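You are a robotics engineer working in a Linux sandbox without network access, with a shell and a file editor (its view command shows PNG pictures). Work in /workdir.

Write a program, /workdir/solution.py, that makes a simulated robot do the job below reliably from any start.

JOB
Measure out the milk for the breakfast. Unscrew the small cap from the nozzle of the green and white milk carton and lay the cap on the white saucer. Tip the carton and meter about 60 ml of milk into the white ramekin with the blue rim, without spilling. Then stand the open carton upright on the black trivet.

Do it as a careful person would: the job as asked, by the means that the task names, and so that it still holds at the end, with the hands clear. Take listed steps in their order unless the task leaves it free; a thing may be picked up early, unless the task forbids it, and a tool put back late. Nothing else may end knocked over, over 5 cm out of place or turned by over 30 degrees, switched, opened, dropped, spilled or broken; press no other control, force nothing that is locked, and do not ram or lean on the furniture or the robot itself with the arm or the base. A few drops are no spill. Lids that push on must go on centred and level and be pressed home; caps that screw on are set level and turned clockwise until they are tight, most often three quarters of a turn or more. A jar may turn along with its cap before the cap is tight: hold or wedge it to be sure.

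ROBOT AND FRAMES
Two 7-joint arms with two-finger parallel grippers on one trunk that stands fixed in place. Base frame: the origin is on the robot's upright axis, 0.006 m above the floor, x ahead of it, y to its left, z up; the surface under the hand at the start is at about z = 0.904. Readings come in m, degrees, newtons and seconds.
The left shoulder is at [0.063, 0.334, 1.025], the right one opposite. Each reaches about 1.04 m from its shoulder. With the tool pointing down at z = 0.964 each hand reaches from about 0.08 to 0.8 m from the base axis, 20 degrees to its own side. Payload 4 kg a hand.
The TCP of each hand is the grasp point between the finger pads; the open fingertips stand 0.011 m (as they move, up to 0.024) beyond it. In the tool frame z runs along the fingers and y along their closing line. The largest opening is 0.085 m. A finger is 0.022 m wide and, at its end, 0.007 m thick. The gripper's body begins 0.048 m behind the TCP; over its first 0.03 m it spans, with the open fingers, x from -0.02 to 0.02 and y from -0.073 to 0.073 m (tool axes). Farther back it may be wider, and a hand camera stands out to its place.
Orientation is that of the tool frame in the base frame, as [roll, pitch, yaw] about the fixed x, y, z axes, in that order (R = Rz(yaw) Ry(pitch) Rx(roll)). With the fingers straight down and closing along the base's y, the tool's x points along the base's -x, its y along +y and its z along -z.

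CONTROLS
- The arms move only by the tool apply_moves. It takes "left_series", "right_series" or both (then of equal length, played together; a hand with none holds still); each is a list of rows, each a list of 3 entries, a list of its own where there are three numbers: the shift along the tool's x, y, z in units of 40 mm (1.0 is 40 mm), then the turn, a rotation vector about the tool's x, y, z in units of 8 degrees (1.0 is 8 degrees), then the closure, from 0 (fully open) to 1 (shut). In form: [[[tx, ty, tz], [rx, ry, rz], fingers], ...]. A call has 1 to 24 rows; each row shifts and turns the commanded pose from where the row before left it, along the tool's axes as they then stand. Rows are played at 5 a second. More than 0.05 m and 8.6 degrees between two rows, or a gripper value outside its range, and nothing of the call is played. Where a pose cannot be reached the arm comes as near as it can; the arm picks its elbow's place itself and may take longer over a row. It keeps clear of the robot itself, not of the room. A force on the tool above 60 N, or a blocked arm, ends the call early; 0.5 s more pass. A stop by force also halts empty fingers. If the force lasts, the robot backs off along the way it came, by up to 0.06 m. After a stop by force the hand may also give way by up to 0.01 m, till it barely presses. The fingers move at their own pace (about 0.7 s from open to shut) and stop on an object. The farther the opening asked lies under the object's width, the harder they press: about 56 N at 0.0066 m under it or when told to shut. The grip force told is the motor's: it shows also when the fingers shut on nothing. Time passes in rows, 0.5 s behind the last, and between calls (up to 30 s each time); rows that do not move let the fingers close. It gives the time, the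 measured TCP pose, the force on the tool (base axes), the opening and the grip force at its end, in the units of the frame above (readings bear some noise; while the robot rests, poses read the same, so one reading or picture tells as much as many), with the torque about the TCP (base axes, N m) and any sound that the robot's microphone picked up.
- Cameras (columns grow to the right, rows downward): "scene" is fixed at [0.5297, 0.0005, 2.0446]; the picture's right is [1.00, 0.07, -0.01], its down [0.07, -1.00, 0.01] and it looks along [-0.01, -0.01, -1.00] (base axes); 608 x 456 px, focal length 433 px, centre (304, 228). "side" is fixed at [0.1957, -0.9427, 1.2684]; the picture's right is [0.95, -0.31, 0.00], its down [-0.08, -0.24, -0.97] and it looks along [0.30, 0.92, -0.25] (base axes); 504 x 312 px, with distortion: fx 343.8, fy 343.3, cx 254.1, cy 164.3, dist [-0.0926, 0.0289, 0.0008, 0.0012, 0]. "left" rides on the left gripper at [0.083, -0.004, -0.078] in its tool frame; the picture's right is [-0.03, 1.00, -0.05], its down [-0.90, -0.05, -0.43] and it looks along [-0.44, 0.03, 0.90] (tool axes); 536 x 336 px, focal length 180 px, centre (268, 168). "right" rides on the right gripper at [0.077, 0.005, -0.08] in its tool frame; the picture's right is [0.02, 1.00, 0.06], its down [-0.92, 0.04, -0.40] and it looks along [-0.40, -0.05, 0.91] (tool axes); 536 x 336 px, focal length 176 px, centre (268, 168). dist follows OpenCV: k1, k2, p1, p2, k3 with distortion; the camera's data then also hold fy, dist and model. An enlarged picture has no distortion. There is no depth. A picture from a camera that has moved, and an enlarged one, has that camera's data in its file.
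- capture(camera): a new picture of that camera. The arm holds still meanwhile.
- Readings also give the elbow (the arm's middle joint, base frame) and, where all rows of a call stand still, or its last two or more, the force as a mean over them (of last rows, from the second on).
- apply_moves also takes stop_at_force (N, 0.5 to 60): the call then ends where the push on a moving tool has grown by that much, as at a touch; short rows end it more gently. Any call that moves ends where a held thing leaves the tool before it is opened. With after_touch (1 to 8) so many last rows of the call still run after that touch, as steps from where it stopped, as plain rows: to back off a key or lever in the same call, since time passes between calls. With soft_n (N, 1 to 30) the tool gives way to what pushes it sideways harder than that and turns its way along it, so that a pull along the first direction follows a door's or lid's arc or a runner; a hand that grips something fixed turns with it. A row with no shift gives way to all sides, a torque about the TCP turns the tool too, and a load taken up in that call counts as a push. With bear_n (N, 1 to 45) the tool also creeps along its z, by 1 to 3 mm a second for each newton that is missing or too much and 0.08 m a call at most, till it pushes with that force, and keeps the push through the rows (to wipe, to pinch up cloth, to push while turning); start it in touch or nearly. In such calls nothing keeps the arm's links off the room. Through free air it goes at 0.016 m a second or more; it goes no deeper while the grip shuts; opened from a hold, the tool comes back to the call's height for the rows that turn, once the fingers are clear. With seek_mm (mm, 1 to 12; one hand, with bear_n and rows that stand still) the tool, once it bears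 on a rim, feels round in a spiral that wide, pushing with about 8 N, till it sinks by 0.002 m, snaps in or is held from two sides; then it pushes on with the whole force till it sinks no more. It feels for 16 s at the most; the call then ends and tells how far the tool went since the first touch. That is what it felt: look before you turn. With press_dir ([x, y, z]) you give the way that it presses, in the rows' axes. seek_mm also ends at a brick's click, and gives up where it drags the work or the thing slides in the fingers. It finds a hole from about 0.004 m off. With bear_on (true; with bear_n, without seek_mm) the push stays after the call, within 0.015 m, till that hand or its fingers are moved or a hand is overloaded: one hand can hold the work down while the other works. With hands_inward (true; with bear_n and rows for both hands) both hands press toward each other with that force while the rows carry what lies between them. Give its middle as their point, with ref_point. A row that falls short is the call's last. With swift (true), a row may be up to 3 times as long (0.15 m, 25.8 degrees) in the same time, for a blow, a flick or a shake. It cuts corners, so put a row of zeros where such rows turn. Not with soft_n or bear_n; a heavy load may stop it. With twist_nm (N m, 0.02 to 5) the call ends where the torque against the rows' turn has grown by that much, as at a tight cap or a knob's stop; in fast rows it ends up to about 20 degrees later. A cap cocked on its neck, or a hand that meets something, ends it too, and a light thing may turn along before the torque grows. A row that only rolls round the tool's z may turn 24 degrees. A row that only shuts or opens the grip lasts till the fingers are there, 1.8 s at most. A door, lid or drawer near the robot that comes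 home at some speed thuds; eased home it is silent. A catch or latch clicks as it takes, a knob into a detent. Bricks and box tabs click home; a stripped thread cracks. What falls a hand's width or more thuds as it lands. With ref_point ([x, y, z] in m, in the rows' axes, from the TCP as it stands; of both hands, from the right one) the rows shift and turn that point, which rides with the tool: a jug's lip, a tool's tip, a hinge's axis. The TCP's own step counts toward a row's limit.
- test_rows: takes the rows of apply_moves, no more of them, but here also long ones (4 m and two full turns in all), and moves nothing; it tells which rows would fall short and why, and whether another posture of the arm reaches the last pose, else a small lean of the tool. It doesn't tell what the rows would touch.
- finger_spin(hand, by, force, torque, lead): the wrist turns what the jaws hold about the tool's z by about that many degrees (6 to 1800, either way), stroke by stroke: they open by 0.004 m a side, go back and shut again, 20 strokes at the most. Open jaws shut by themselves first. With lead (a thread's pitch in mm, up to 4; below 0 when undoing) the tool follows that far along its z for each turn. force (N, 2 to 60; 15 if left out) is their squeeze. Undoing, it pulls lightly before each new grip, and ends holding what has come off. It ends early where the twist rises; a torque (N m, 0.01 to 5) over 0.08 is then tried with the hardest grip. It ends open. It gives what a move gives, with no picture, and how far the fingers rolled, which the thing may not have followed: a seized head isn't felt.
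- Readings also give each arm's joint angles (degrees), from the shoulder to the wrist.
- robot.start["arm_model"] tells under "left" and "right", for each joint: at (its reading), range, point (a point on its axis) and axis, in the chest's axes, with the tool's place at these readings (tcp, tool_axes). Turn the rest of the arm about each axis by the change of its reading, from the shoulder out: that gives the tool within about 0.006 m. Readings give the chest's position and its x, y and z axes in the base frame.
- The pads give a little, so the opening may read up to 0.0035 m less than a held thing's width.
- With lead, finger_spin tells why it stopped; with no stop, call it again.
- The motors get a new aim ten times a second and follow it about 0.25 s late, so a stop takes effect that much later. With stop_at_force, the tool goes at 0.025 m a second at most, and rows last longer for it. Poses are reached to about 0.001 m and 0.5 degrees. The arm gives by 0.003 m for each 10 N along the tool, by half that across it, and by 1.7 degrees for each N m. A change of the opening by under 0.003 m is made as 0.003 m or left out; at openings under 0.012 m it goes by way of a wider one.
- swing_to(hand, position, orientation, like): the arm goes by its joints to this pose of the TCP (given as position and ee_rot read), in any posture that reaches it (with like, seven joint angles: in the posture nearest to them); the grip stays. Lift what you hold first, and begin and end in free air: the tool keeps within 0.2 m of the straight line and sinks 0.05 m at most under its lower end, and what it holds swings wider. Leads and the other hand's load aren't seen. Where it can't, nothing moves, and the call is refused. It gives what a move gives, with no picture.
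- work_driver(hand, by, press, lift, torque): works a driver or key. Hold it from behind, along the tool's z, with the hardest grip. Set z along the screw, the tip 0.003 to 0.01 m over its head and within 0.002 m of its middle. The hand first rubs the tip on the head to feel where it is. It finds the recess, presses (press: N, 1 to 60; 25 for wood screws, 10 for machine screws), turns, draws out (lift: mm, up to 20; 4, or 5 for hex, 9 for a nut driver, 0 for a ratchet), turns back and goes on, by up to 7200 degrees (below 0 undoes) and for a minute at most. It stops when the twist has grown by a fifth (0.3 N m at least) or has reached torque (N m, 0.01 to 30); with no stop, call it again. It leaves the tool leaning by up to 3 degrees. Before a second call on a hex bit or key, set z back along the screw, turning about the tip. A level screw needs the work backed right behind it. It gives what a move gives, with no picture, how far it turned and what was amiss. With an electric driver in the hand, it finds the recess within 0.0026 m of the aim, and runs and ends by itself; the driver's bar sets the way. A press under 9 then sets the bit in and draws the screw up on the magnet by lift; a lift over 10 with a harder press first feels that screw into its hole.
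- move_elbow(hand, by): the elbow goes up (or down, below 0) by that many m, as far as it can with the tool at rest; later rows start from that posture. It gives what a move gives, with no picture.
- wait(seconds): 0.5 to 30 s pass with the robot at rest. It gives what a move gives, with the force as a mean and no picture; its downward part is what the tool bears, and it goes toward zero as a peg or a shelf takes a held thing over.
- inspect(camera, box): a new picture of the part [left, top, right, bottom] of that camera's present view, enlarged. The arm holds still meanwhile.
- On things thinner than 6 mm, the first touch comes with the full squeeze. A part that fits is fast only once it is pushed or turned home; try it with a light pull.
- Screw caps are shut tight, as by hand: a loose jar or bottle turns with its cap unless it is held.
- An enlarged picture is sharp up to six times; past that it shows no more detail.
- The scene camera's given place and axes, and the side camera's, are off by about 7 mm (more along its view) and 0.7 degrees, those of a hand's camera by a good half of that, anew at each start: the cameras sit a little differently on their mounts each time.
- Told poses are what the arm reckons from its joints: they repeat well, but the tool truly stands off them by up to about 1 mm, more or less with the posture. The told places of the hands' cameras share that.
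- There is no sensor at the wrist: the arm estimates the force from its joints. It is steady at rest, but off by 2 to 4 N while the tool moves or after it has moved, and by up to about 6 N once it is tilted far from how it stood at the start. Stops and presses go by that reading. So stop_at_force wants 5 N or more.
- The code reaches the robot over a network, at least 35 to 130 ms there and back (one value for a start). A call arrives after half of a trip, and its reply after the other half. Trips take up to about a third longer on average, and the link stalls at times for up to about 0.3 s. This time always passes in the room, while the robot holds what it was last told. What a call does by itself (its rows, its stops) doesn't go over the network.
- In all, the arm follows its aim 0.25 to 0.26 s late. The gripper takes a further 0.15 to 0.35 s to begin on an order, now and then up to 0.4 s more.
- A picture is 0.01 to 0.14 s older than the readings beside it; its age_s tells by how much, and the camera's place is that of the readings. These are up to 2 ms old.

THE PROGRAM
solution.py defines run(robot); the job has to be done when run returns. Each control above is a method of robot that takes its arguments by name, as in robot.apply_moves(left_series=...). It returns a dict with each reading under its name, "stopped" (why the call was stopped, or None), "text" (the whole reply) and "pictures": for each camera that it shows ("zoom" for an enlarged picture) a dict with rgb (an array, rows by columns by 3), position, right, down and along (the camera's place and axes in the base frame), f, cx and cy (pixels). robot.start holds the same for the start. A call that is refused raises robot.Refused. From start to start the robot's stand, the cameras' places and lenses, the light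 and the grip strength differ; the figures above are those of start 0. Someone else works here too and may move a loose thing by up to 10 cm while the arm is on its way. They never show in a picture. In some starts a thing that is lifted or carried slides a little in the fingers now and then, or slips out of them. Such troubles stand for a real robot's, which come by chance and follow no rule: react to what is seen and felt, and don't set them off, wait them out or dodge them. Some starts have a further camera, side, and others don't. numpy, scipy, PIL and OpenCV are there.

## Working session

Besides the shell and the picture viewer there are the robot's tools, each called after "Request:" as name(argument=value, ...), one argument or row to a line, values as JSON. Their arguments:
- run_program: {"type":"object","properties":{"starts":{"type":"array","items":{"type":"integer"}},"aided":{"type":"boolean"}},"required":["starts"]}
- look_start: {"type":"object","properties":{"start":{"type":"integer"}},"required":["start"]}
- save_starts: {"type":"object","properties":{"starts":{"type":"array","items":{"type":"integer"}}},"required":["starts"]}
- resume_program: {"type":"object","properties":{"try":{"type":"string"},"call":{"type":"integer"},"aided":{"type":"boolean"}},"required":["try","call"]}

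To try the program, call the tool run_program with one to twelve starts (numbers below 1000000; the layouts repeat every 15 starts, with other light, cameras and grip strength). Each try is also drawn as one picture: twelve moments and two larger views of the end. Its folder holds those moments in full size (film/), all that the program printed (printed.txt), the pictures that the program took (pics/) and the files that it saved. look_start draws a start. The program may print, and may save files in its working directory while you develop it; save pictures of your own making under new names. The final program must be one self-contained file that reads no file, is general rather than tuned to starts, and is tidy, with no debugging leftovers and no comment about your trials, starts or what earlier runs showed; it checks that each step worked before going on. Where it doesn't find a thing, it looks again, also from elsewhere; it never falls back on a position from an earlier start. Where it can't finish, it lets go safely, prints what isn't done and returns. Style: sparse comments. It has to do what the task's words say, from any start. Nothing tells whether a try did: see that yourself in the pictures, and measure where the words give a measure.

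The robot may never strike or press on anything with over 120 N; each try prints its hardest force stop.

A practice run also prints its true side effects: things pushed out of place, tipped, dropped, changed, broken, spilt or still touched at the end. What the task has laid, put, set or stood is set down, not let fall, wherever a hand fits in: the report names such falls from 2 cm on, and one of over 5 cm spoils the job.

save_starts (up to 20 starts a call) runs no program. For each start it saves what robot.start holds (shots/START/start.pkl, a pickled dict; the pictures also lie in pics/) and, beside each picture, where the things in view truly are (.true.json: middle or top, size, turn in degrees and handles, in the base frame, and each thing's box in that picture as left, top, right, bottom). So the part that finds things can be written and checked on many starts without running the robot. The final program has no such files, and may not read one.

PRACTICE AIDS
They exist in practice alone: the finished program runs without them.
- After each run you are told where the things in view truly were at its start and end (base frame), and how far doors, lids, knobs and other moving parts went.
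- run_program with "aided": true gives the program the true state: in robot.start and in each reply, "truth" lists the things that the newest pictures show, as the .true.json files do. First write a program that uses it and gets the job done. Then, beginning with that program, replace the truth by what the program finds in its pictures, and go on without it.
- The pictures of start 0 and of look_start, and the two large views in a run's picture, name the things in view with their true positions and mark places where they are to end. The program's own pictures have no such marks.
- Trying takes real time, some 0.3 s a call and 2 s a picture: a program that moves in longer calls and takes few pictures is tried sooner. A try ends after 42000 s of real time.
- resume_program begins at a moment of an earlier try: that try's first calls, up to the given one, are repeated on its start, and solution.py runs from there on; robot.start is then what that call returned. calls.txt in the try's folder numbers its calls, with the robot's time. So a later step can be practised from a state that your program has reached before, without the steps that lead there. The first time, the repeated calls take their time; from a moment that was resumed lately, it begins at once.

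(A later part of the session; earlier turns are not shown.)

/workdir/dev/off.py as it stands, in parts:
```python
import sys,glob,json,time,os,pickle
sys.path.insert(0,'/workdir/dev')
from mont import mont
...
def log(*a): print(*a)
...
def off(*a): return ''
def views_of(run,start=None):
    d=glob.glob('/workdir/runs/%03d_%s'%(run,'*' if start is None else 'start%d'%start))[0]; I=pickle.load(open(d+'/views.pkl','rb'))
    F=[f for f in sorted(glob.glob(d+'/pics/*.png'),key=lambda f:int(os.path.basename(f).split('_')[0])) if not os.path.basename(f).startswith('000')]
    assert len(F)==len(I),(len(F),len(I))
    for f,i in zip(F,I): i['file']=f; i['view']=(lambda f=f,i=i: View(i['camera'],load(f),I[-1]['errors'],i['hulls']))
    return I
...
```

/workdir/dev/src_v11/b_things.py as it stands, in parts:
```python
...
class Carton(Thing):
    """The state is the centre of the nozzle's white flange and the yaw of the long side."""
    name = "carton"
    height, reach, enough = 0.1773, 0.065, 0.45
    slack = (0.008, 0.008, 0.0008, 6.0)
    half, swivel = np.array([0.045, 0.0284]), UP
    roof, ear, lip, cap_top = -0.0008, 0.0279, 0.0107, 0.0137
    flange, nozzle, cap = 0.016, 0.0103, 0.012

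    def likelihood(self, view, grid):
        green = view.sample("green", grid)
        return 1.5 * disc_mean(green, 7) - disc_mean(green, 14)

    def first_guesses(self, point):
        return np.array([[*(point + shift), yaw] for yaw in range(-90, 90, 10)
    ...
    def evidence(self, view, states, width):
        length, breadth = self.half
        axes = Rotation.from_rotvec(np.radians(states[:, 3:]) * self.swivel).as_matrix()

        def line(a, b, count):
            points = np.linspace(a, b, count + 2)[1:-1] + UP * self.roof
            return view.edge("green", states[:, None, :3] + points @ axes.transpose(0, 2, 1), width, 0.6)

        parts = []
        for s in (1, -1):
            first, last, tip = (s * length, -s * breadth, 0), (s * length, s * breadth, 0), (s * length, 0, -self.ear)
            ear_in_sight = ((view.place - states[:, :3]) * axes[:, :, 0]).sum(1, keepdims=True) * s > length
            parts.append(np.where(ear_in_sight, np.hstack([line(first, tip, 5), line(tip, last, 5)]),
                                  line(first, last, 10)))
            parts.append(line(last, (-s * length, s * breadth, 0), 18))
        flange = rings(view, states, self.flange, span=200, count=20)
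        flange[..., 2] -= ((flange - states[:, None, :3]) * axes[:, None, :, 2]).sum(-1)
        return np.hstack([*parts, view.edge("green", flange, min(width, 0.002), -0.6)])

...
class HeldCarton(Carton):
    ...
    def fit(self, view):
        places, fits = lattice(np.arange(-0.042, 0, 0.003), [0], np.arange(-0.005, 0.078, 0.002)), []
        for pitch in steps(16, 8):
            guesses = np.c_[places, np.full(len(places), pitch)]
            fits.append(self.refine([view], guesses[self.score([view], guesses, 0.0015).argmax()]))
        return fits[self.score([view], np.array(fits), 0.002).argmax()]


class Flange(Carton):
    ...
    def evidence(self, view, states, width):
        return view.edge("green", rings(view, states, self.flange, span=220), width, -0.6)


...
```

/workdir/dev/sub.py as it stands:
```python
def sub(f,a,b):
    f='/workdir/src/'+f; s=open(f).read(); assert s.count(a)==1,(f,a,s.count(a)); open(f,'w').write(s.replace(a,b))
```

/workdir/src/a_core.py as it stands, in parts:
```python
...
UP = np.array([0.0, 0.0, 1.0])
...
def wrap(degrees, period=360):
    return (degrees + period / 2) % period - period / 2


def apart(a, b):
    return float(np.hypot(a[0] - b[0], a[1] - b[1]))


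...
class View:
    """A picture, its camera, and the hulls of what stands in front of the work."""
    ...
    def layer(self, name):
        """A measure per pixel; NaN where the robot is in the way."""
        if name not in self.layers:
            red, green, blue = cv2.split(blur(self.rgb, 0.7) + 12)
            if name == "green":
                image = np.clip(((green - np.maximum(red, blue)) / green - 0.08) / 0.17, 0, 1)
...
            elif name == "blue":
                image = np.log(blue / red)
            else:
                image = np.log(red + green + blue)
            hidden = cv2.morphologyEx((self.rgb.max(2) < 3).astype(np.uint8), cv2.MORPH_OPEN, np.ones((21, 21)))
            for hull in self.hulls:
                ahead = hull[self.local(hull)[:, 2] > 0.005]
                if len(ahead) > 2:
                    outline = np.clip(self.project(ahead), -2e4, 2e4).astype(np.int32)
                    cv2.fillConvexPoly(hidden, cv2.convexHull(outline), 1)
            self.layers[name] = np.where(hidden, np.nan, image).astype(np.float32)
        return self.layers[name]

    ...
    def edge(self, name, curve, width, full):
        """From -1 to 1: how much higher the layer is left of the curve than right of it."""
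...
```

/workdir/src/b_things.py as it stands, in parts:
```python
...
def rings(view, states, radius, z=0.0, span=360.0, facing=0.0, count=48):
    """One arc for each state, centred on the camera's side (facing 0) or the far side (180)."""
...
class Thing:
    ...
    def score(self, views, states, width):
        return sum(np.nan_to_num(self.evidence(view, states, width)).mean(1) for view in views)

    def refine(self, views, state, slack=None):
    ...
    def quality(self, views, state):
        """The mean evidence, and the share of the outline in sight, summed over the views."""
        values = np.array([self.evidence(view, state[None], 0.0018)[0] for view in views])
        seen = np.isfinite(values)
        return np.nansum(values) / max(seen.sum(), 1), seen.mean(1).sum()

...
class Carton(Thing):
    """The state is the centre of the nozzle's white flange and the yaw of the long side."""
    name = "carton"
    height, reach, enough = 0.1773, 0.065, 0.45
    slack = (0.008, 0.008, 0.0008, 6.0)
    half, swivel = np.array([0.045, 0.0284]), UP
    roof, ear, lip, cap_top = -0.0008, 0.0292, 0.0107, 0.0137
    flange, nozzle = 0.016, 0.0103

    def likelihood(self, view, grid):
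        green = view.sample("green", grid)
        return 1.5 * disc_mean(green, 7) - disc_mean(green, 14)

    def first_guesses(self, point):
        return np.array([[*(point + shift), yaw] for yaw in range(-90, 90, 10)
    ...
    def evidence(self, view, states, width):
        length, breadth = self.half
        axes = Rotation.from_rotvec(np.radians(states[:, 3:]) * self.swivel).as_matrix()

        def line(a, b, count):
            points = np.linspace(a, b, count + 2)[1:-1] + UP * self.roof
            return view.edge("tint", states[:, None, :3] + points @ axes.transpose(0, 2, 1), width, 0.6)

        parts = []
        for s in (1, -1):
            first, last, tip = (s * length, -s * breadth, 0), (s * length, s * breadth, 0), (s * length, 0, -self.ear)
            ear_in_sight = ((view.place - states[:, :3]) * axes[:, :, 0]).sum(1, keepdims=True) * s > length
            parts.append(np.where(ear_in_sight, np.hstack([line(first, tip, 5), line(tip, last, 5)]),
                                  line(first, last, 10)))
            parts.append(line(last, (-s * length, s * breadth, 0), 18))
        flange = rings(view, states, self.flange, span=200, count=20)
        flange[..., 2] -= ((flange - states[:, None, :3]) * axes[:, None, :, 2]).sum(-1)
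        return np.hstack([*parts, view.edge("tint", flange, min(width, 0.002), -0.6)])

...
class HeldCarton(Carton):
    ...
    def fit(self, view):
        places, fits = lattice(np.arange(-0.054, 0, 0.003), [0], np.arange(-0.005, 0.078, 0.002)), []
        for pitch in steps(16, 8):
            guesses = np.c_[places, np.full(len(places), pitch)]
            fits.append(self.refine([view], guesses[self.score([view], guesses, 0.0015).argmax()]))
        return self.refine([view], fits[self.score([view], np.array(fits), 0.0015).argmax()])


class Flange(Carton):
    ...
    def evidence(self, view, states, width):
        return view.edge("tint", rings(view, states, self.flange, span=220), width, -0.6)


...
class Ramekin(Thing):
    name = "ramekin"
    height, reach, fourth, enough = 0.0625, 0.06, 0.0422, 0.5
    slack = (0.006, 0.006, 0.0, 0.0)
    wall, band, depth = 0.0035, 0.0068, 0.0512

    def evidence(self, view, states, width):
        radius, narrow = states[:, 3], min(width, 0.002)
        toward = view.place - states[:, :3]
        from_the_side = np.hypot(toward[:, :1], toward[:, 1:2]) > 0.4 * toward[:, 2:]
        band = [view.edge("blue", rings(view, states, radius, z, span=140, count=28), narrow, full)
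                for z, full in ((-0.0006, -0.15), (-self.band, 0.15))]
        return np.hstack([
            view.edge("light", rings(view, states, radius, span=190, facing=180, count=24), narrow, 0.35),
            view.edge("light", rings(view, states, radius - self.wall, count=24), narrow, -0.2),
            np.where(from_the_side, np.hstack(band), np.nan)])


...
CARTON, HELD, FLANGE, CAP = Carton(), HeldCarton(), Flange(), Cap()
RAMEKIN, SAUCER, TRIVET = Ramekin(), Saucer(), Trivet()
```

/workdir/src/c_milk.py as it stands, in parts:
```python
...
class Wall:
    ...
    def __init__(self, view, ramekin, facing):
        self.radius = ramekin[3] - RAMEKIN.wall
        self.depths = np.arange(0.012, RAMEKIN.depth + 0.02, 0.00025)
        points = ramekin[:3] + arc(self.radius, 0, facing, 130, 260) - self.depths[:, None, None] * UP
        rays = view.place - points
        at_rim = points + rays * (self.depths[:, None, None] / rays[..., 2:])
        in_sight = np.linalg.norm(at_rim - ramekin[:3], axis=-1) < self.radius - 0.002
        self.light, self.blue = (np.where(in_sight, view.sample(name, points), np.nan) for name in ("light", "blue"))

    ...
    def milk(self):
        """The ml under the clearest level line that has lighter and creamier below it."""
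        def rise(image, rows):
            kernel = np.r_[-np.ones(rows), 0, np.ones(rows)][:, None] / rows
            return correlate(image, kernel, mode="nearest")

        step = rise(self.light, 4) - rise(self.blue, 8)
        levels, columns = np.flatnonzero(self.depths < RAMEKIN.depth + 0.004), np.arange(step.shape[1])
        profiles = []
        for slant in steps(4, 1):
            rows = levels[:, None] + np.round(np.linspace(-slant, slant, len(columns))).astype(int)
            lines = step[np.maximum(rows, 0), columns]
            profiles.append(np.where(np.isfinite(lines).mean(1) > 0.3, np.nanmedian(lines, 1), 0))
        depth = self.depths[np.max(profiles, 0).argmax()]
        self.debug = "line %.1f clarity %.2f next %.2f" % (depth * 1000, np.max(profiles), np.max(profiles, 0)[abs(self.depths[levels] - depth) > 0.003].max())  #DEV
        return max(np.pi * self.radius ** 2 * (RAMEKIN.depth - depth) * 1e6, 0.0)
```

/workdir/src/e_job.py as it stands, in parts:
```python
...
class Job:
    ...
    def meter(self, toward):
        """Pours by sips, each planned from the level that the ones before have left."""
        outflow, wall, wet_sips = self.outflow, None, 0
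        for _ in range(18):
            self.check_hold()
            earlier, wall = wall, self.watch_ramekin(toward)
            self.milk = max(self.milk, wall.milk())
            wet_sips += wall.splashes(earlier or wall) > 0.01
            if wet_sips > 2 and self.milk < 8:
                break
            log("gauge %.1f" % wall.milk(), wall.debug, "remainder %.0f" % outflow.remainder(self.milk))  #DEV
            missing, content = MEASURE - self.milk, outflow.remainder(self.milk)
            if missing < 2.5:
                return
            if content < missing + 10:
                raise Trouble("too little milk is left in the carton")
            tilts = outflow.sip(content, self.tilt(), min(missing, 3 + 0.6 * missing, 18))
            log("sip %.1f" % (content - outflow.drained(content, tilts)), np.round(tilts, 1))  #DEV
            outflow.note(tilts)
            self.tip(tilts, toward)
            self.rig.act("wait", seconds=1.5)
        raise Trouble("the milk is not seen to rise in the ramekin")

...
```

```bash
cd /workdir && cat > /tmp/p.py <<'EOF'
import sys; sys.path.insert(0,'/workdir/dev')
from sub import sub
sub('a_core.py','''            elif name == "blue":
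''','''            elif name == "tint":  # any green at all, also under glare
                tint = np.log(green / np.sqrt(red * blue))
                image = np.clip((tint - np.median(tint[tint < 0.2]) - 0.04) / 0.18, 0, 1)
            elif name == "blue":
''')
sub('b_things.py','view.edge("green", states[:, None, :3] + points','view.edge("tint", states[:, None, :3] + points')
sub('b_things.py','view.edge("green", flange, min','view.edge("tint", flange, min')
sub('b_things.py','view.edge("green", rings(view, states, self.flange','view.edge("tint", rings(view, states, self.flange')
sub('b_things.py','-0.0008, 0.0279,','-0.0008, 0.0292,')
sub('b_things.py','np.arange(-0.042, 0, 0.003)','np.arange(-0.054, 0, 0.003)')
sub('b_things.py','return fits[self.score([view], np.array(fits), 0.002).argmax()]','return self.refine([view], fits[self.score([view], np.array(fits), 0.0015).argmax()])')
EOF
python3 /tmp/p.py; cat > dev/t22.py <<'EOF'
exec(open('/workdir/dev/off.py').read())
_layer=View.layer; OLD=[False]
View.layer=lambda s,n: _layer(s,'green' if OLD[0] and n=='tint' else n)
R={}
for r in (11,13):
  for d in sorted(glob.glob('/workdir/runs/%03d_*'%r)):
    s=int(d.split('start')[1])
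    for i in views_of(r,s):
        T=i['truth']['shelf stable milk carton']
        if 'confirm' in i['stack'] and i['thing']=='carton': th,st,key=CARTON,i['state'],i['camera']
        elif 'aim_at_flange' in i['stack']: th,st,key=FLANGE,np.r_[T['centre']+0.0833*UP+(0.001,0.001,0),0],'flange'
        else: continue
        if apart(st,T['centre'])>0.015: key='false'
        v=i['view'](); row=[]
        for OLD[0] in (True,False):
            f=th.refine([v],st); q,seen=th.quality([v],f); row+=[apart(f,T['centre'])*1000,abs(wrap(f[3]-T['yaw'],180)) if th is CARTON else 0,q]
        if seen>0.25: R.setdefault(key,[]).append(row)
        if seen>0.25 and (row[3]>3.5 or row[5]<0.55): print(r,s,key,np.round(row,2),round(seen,2))
for k,x in R.items(): x=np.array(x); print(k,len(x),'mean',x.mean(0).round(2),'max',x.max(0).round(2),'min',x.min(0).round(2))
EOF
OMP_NUM_THREADS=1 timeout 550 python3 dev/t22.py
```

```text
11 14 flange [6.57 0.   0.24 6.66 0.   0.41] 1.0
11 6 left [3.02 0.13 0.66 3.52 0.04 0.66] 1.0
11 8 flange [5.05 0.   0.32 6.91 0.   0.4 ] 1.0
11 9 left [3.37 0.47 0.93 3.87 0.5  0.93] 0.28
13 10 left [0.7  0.69 0.48 1.33 1.01 0.49] 1.0
13 10 flange [4.03 0.   0.76 4.   0.   0.76] 1.0
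13 13 left [9.89 2.94 0.69 8.14 4.28 0.73] 0.8
13 13 left [4.19 0.66 0.61 5.19 0.45 0.66] 1.0
13 13 left [1.85 0.53 0.71 4.45 0.52 0.58] 1.0
13 13 left [4.91 3.95 0.5  3.71 0.5  0.58] 1.0
13 13 flange [6.68 0.   0.27 4.94 0.   0.42] 1.0
13 13 left [3.15 0.4  0.74 4.46 0.26 0.65] 1.0
13 14 flange [3.9  0.   0.33 6.45 0.   0.52] 1.0
13 25 left [0.78 0.56 0.79 3.6  1.5  0.81] 0.59
13 25 false [23.72  0.74  0.33 25.42  0.08  0.29] 1.0
13 25 false [5.19 0.1  0.75 6.28 0.02 0.8 ] 1.0
13 25 left [1.85 1.93 0.46 3.94 0.06 0.6 ] 1.0
13 25 left [2.41 0.18 0.55 3.58 0.1  0.62] 1.0
13 25 left [3.34 0.15 0.45 4.12 0.39 0.58] 1.0
13 25 left [3.5  0.02 0.67 3.93 0.32 0.75] 1.0
13 25 left [4.72 2.69 0.46 3.89 0.02 0.7 ] 1.0
13 25 left [3.4  0.35 0.41 4.06 0.41 0.58] 1.0
13 25 left [3.71 0.34 0.68 4.07 0.5  0.75] 1.0
13 25 left [1.06 1.56 0.37 1.16 0.3  0.51] 1.0
13 25 left [4.22 0.19 0.69 4.38 0.39 0.74] 1.0
13 25 left [2.8  0.4  0.33 2.49 0.96 0.54] 1.0
13 25 left [2.73 0.35 0.68 3.54 0.65 0.74] 1.0
13 28 right [3.84 0.06 0.9  3.99 0.22 0.9 ] 0.78
13 28 flange [4.34 0.   0.66 5.24 0.   0.76] 1.0
scene 39 mean [0.74 0.41 0.86 0.77 0.86 0.86] max [1.47 1.71 0.93 1.44 2.61 0.92] min [0.1  0.01 0.8  0.13 0.   0.75]
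left 95 mean [2.15 0.62 0.64 2.31 0.55 0.72] max [9.89 3.95 0.93 8.14 4.28 0.93] min [0.13 0.02 0.33 0.07 0.01 0.49]
right 30 mean [1.07 0.52 0.85 1.26 0.81 0.89] max [3.84 2.09 0.93 3.99 2.74 0.93] min [0.3  0.03 0.47 0.34 0.06 0.75]
flange 26 mean [2.14 0.   0.74 2.33 0.   0.79] max [6.68 0.   0.93 6.91 0.   0.93] min [0.27 0.   0.24 0.28 0.   0.4 ]
false 2 mean [14.46  0.42  0.54 15.85  0.05  0.55] max [23.72  0.74  0.75 25.42  0.08  0.8 ] min [5.19 0.1  0.33 6.28 0.02 0.29]
```

```bash
cd /workdir && cat > /tmp/p.py <<'EOF'
import sys; sys.path.insert(0,'/workdir/dev')
from sub import sub
sub('b_things.py','view.edge("tint", rings(view, states, self.flange','view.edge("green", rings(view, states, self.flange')
sub('b_things.py','''    wall, band, depth = 0.0035, 0.0068, 0.0512
''','''    wall, band, depth = 0.0035, 0.0068, 0.0512
    ml_per_mm = 5.03
''')
sub('c_milk.py','max(np.pi * self.radius ** 2 * (RAMEKIN.depth - depth) * 1e6, 0.0)','max(RAMEKIN.ml_per_mm * 1000 * (RAMEKIN.depth - depth), 0.0)')
s=open('/workdir/src/c_milk.py').read().replace('self.radius','radius'); open('/workdir/src/c_milk.py','w').write(s)
EOF
python3 /tmp/p.py; for s in 28 7 10 13 14 29 12; do echo "== $s"; grep -E '^(splashes|gauge|sip)' runs/013_start$s/log.txt | tail -n 13 | cut -c1-170; done
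```

```text
== 28
splashes 0.000 416.3780462955287
splashes 0.000 372.23116525186106
splashes 0.000 327.97037272189914
splashes 0.034 284.291544355197
gauge 0.0 line 51.3 clarity 0.08 next 0.04 remainder 305
sip 18.1 [89.4 90.4 91.4 92.4 92.5 92.5 92.6 92.6 92.7 92.7 92.8 92.8 92.9 92.9 93.  91.6 90.2 88.9 87.5]
gauge 0.9 line 51.0 clarity 0.11 next 0.03 remainder 238
sip 17.8 [88.7 90.7 92.8 94.8 94.9 94.9 95.  95.1 95.1 95.2 95.2 95.3 95.3 95.4 95.4 94.1 92.8 91.5 90.2]
gauge 44.5 line 41.8 clarity 0.20 next 0.09 remainder 240
sip 12.4 [91.3 92.5 93.6 94.7 94.8 94.9 94.9 95.  95.  95.1 95.1 93.9 92.6 91.3 90.1]
gauge 57.4 line 39.0 clarity 0.19 next 0.12 remainder 228
sip 2.2 [90.7 92.2 93.7 95.2 94.  92.9 91.7 90.5]
gauge 63.3 line 37.8 clarity 0.23 next 0.14 remainder 227
== 7
splashes 0.000 460.27619095730466
splashes 0.002 416.3780462955287
splashes 0.000 372.23116525186106
splashes 0.002 327.97037272189914
splashes 0.000 284.291544355197
splashes 0.044 240.2596675188982
gauge 0.0 line 51.5 clarity 0.06 next 0.05 remainder 261
sip 18.0 [90.6 91.7 92.8 94.  94.1 94.1 94.2 94.2 94.3 94.3 94.4 94.4 94.5 94.5 94.6 93.2 91.9 90.6 89.3]
gauge 2.1 line 50.8 clarity 0.10 next 0.03 remainder 200
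sip 17.9 [91.  92.8 94.5 96.3 96.4 96.5 96.6 96.6 96.7 96.7 96.8 96.9 96.9 97.  97.  95.7 94.3 92.9 91.5]
gauge 45.6 line 41.5 clarity 0.20 next 0.10 remainder 200
sip 10.9 [92.3 93.6 95.  96.3 96.4 96.5 96.6 96.6 96.7 96.7 95.4 94.2 92.9 91.6]
gauge 60.9 line 38.3 clarity 0.23 next 0.09 remainder 190
== 10
splashes 0.000 372.23116525186106
splashes 0.000 327.97037272189914
splashes 0.000 284.291544355197
splashes 0.049 240.2596675188982
gauge 2.1 line 50.8 clarity 0.10 next 0.03 remainder 267
sip 18.0 [90.2 91.4 92.6 93.7 93.8 93.9 93.9 94.  94.  94.1 94.1 94.2 94.2 94.3 94.3 93.  91.7 90.4 89. ]
gauge 19.8 line 47.0 clarity 0.20 next 0.08 remainder 249
sip 18.0 [90.6 91.8 93.1 94.4 94.5 94.6 94.6 94.7 94.7 94.8 94.8 94.9 94.9 95.  95.  93.7 92.4 91.1 89.8]
gauge 35.1 line 43.8 clarity 0.25 next 0.08 remainder 229
sip 18.0 [91.3 92.5 93.8 95.1 95.2 95.3 95.4 95.4 95.5 95.5 95.6 95.6 95.7 95.7 95.8 94.5 93.1 91.8 90.5]
gauge 49.2 line 40.8 clarity 0.25 next 0.08 remainder 210
sip 9.5 [91.7 93.1 94.5 95.9 96.  96.1 96.1 96.2 96.2 95.  93.7 92.4 91.2]
gauge 59.8 line 38.5 clarity 0.27 next 0.08 remainder 201
== 13
splashes 0.000 327.97037272189914
splashes 0.000 284.291544355197
splashes 0.000 240.2596675188982
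splashes 0.075 197.25381245278197
gauge 0.0 line 51.3 clarity 0.09 next 0.04 remainder 217
sip 18.1 [92.3 93.4 94.5 95.6 95.7 95.8 95.8 95.9 95.9 96.  96.1 96.1 96.2 96.2 96.3 94.9 93.6 92.3 90.9]
gauge 23.3 line 46.3 clarity 0.15 next 0.08 remainder 203
sip 18.0 [92.2 93.5 94.8 96.2 96.3 96.3 96.4 96.5 96.5 96.6 96.7 96.7 96.8 96.8 96.9 95.5 94.2 92.8 91.4]
gauge 40.9 line 42.5 clarity 0.17 next 0.08 remainder 185
sip 13.8 [93.  94.3 95.7 97.  97.1 97.2 97.2 97.3 97.3 97.4 97.5 97.5 96.2 94.8 93.5 92.1]
gauge 52.7 line 40.0 clarity 0.16 next 0.07 remainder 171
sip 6.7 [93.4 94.8 96.2 97.6 97.8 97.8 97.9 96.6 95.3 94.  92.7]
gauge 59.8 line 38.5 clarity 0.20 next 0.08 remainder 164
== 14
splashes 0.000 240.2596675188982
splashes 0.023 197.25381245278197
gauge 0.9 line 51.0 clarity 0.06 next 0.05 remainder 217
sip 18.1 [92.3 93.4 94.5 95.6 95.7 95.8 95.8 95.9 95.9 96.  96.1 96.1 96.2 96.2 96.3 94.9 93.6 92.3 90.9]
gauge 15.1 line 48.0 clarity 0.18 next 0.08 remainder 193
sip 18.0 [92.2 93.6 95.1 96.6 96.7 96.8 96.8 96.9 97.  97.  97.1 97.2 97.2 97.3 97.4 96.  94.6 93.2 91.8]
gauge 36.2 line 43.5 clarity 0.26 next 0.07 remainder 177
sip 16.7 [93.4 94.7 96.  97.3 97.5 97.5 97.6 97.7 97.7 97.8 97.9 98.  98.  98.1 96.7 95.3 93.8 92.4]
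gauge 50.3 line 40.5 clarity 0.25 next 0.07 remainder 160
sip 8.1 [93.9 95.3 96.8 98.2 98.3 98.4 98.5 98.6 97.2 95.8 94.5 93.1]
gauge 55.1 line 39.5 clarity 0.28 next 0.08 remainder 151
sip 5.2 [93.8 95.4 97.  98.6 98.8 98.9 97.5 96.2 94.8 93.5]
gauge 62.1 line 38.0 clarity 0.31 next 0.08 remainder 146
== 29
splashes 0.000 327.97037272189914
splashes 0.000 284.291544355197
splashes 0.000 240.2596675188982
splashes 0.058 197.25381245278197
gauge 0.0 line 51.3 clarity 0.11 next 0.01 remainder 217
sip 18.1 [92.  93.2 94.4 95.6 95.7 95.8 95.8 95.9 95.9 96.  96.1 96.1 96.2 96.2 96.3 94.9 93.6 92.3 90.9]
gauge 25.6 line 45.8 clarity 0.26 next 0.05 remainder 206
sip 18.1 [92.3 93.6 94.8 96.1 96.2 96.2 96.3 96.4 96.4 96.5 96.5 96.6 96.7 96.7 96.8 95.4 94.1 92.7 91.3]
gauge 43.3 line 42.0 clarity 0.28 next 0.05 remainder 188
sip 12.4 [92.8 94.1 95.5 96.8 97.  97.  97.1 97.2 97.2 97.3 97.4 96.  94.7 93.3 92. ]
gauge 53.9 line 39.8 clarity 0.27 next 0.05 remainder 175
sip 6.7 [93.3 94.7 96.1 97.4 97.6 97.6 97.7 96.4 95.1 93.8 92.5]
gauge 60.9 line 38.3 clarity 0.29 next 0.05 remainder 168
== 12
splashes 0.000 372.23116525186106
splashes 0.000 327.97037272189914
splashes 0.000 284.291544355197
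splashes 0.043 240.2596675188982
gauge 0.9 line 51.0 clarity 0.07 next 0.05 remainder 261
sip 18.0 [90.3 91.5 92.7 94.  94.1 94.1 94.2 94.2 94.3 94.3 94.4 94.4 94.5 94.5 94.6 93.2 91.9 90.6 89.3]
gauge 3.3 line 50.5 clarity 0.07 next 0.04 remainder 206
sip 17.9 [91.2 92.8 94.4 96.1 96.2 96.2 96.3 96.4 96.4 96.5 96.5 96.6 96.7 96.7 96.8 95.4 94.  92.7 91.3]
gauge 28.0 line 45.3 clarity 0.20 next 0.16 remainder 194
sip 18.0 [92.6 93.9 95.3 96.6 96.7 96.8 96.8 96.9 96.9 97.  97.1 97.1 97.2 97.3 97.3 95.9 94.5 93.2 91.8]
gauge 49.2 line 40.8 clarity 0.21 next 0.14 remainder 177
sip 9.5 [93.2 94.6 96.  97.3 97.5 97.5 97.6 97.7 97.7 96.4 95.1 93.7 92.4]
gauge 60.9 line 38.3 clarity 0.22 next 0.12 remainder 168
```

```bash
cd /workdir && cat > /tmp/p.py <<'EOF'
import sys; sys.path.insert(0,'/workdir/dev')
from sub import sub
sub('b_things.py','''    ml_per_mm = 5.03
''','''    film = 4.2  # ml that cover the floor
''')
sub('c_milk.py','max(RAMEKIN.ml_per_mm * 1000 * (RAMEKIN.depth - depth), 0.0)','RAMEKIN.film + max(self.area * (RAMEKIN.depth - depth) * 1e6, 0.0)')
sub('c_milk.py','''        self.depths = np.arange(''','''        self.area = np.pi * radius ** 2
        self.depths = np.arange(''')
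sub('e_job.py','wet_sips > 2 and self.milk < 8','wet_sips > 2 and self.milk < 12')
sub('e_job.py','if missing < 2.5:','if missing < 3:')
EOF
python3 /tmp/p.py; ./build.sh dev
```

```text
1316 solution.py
```

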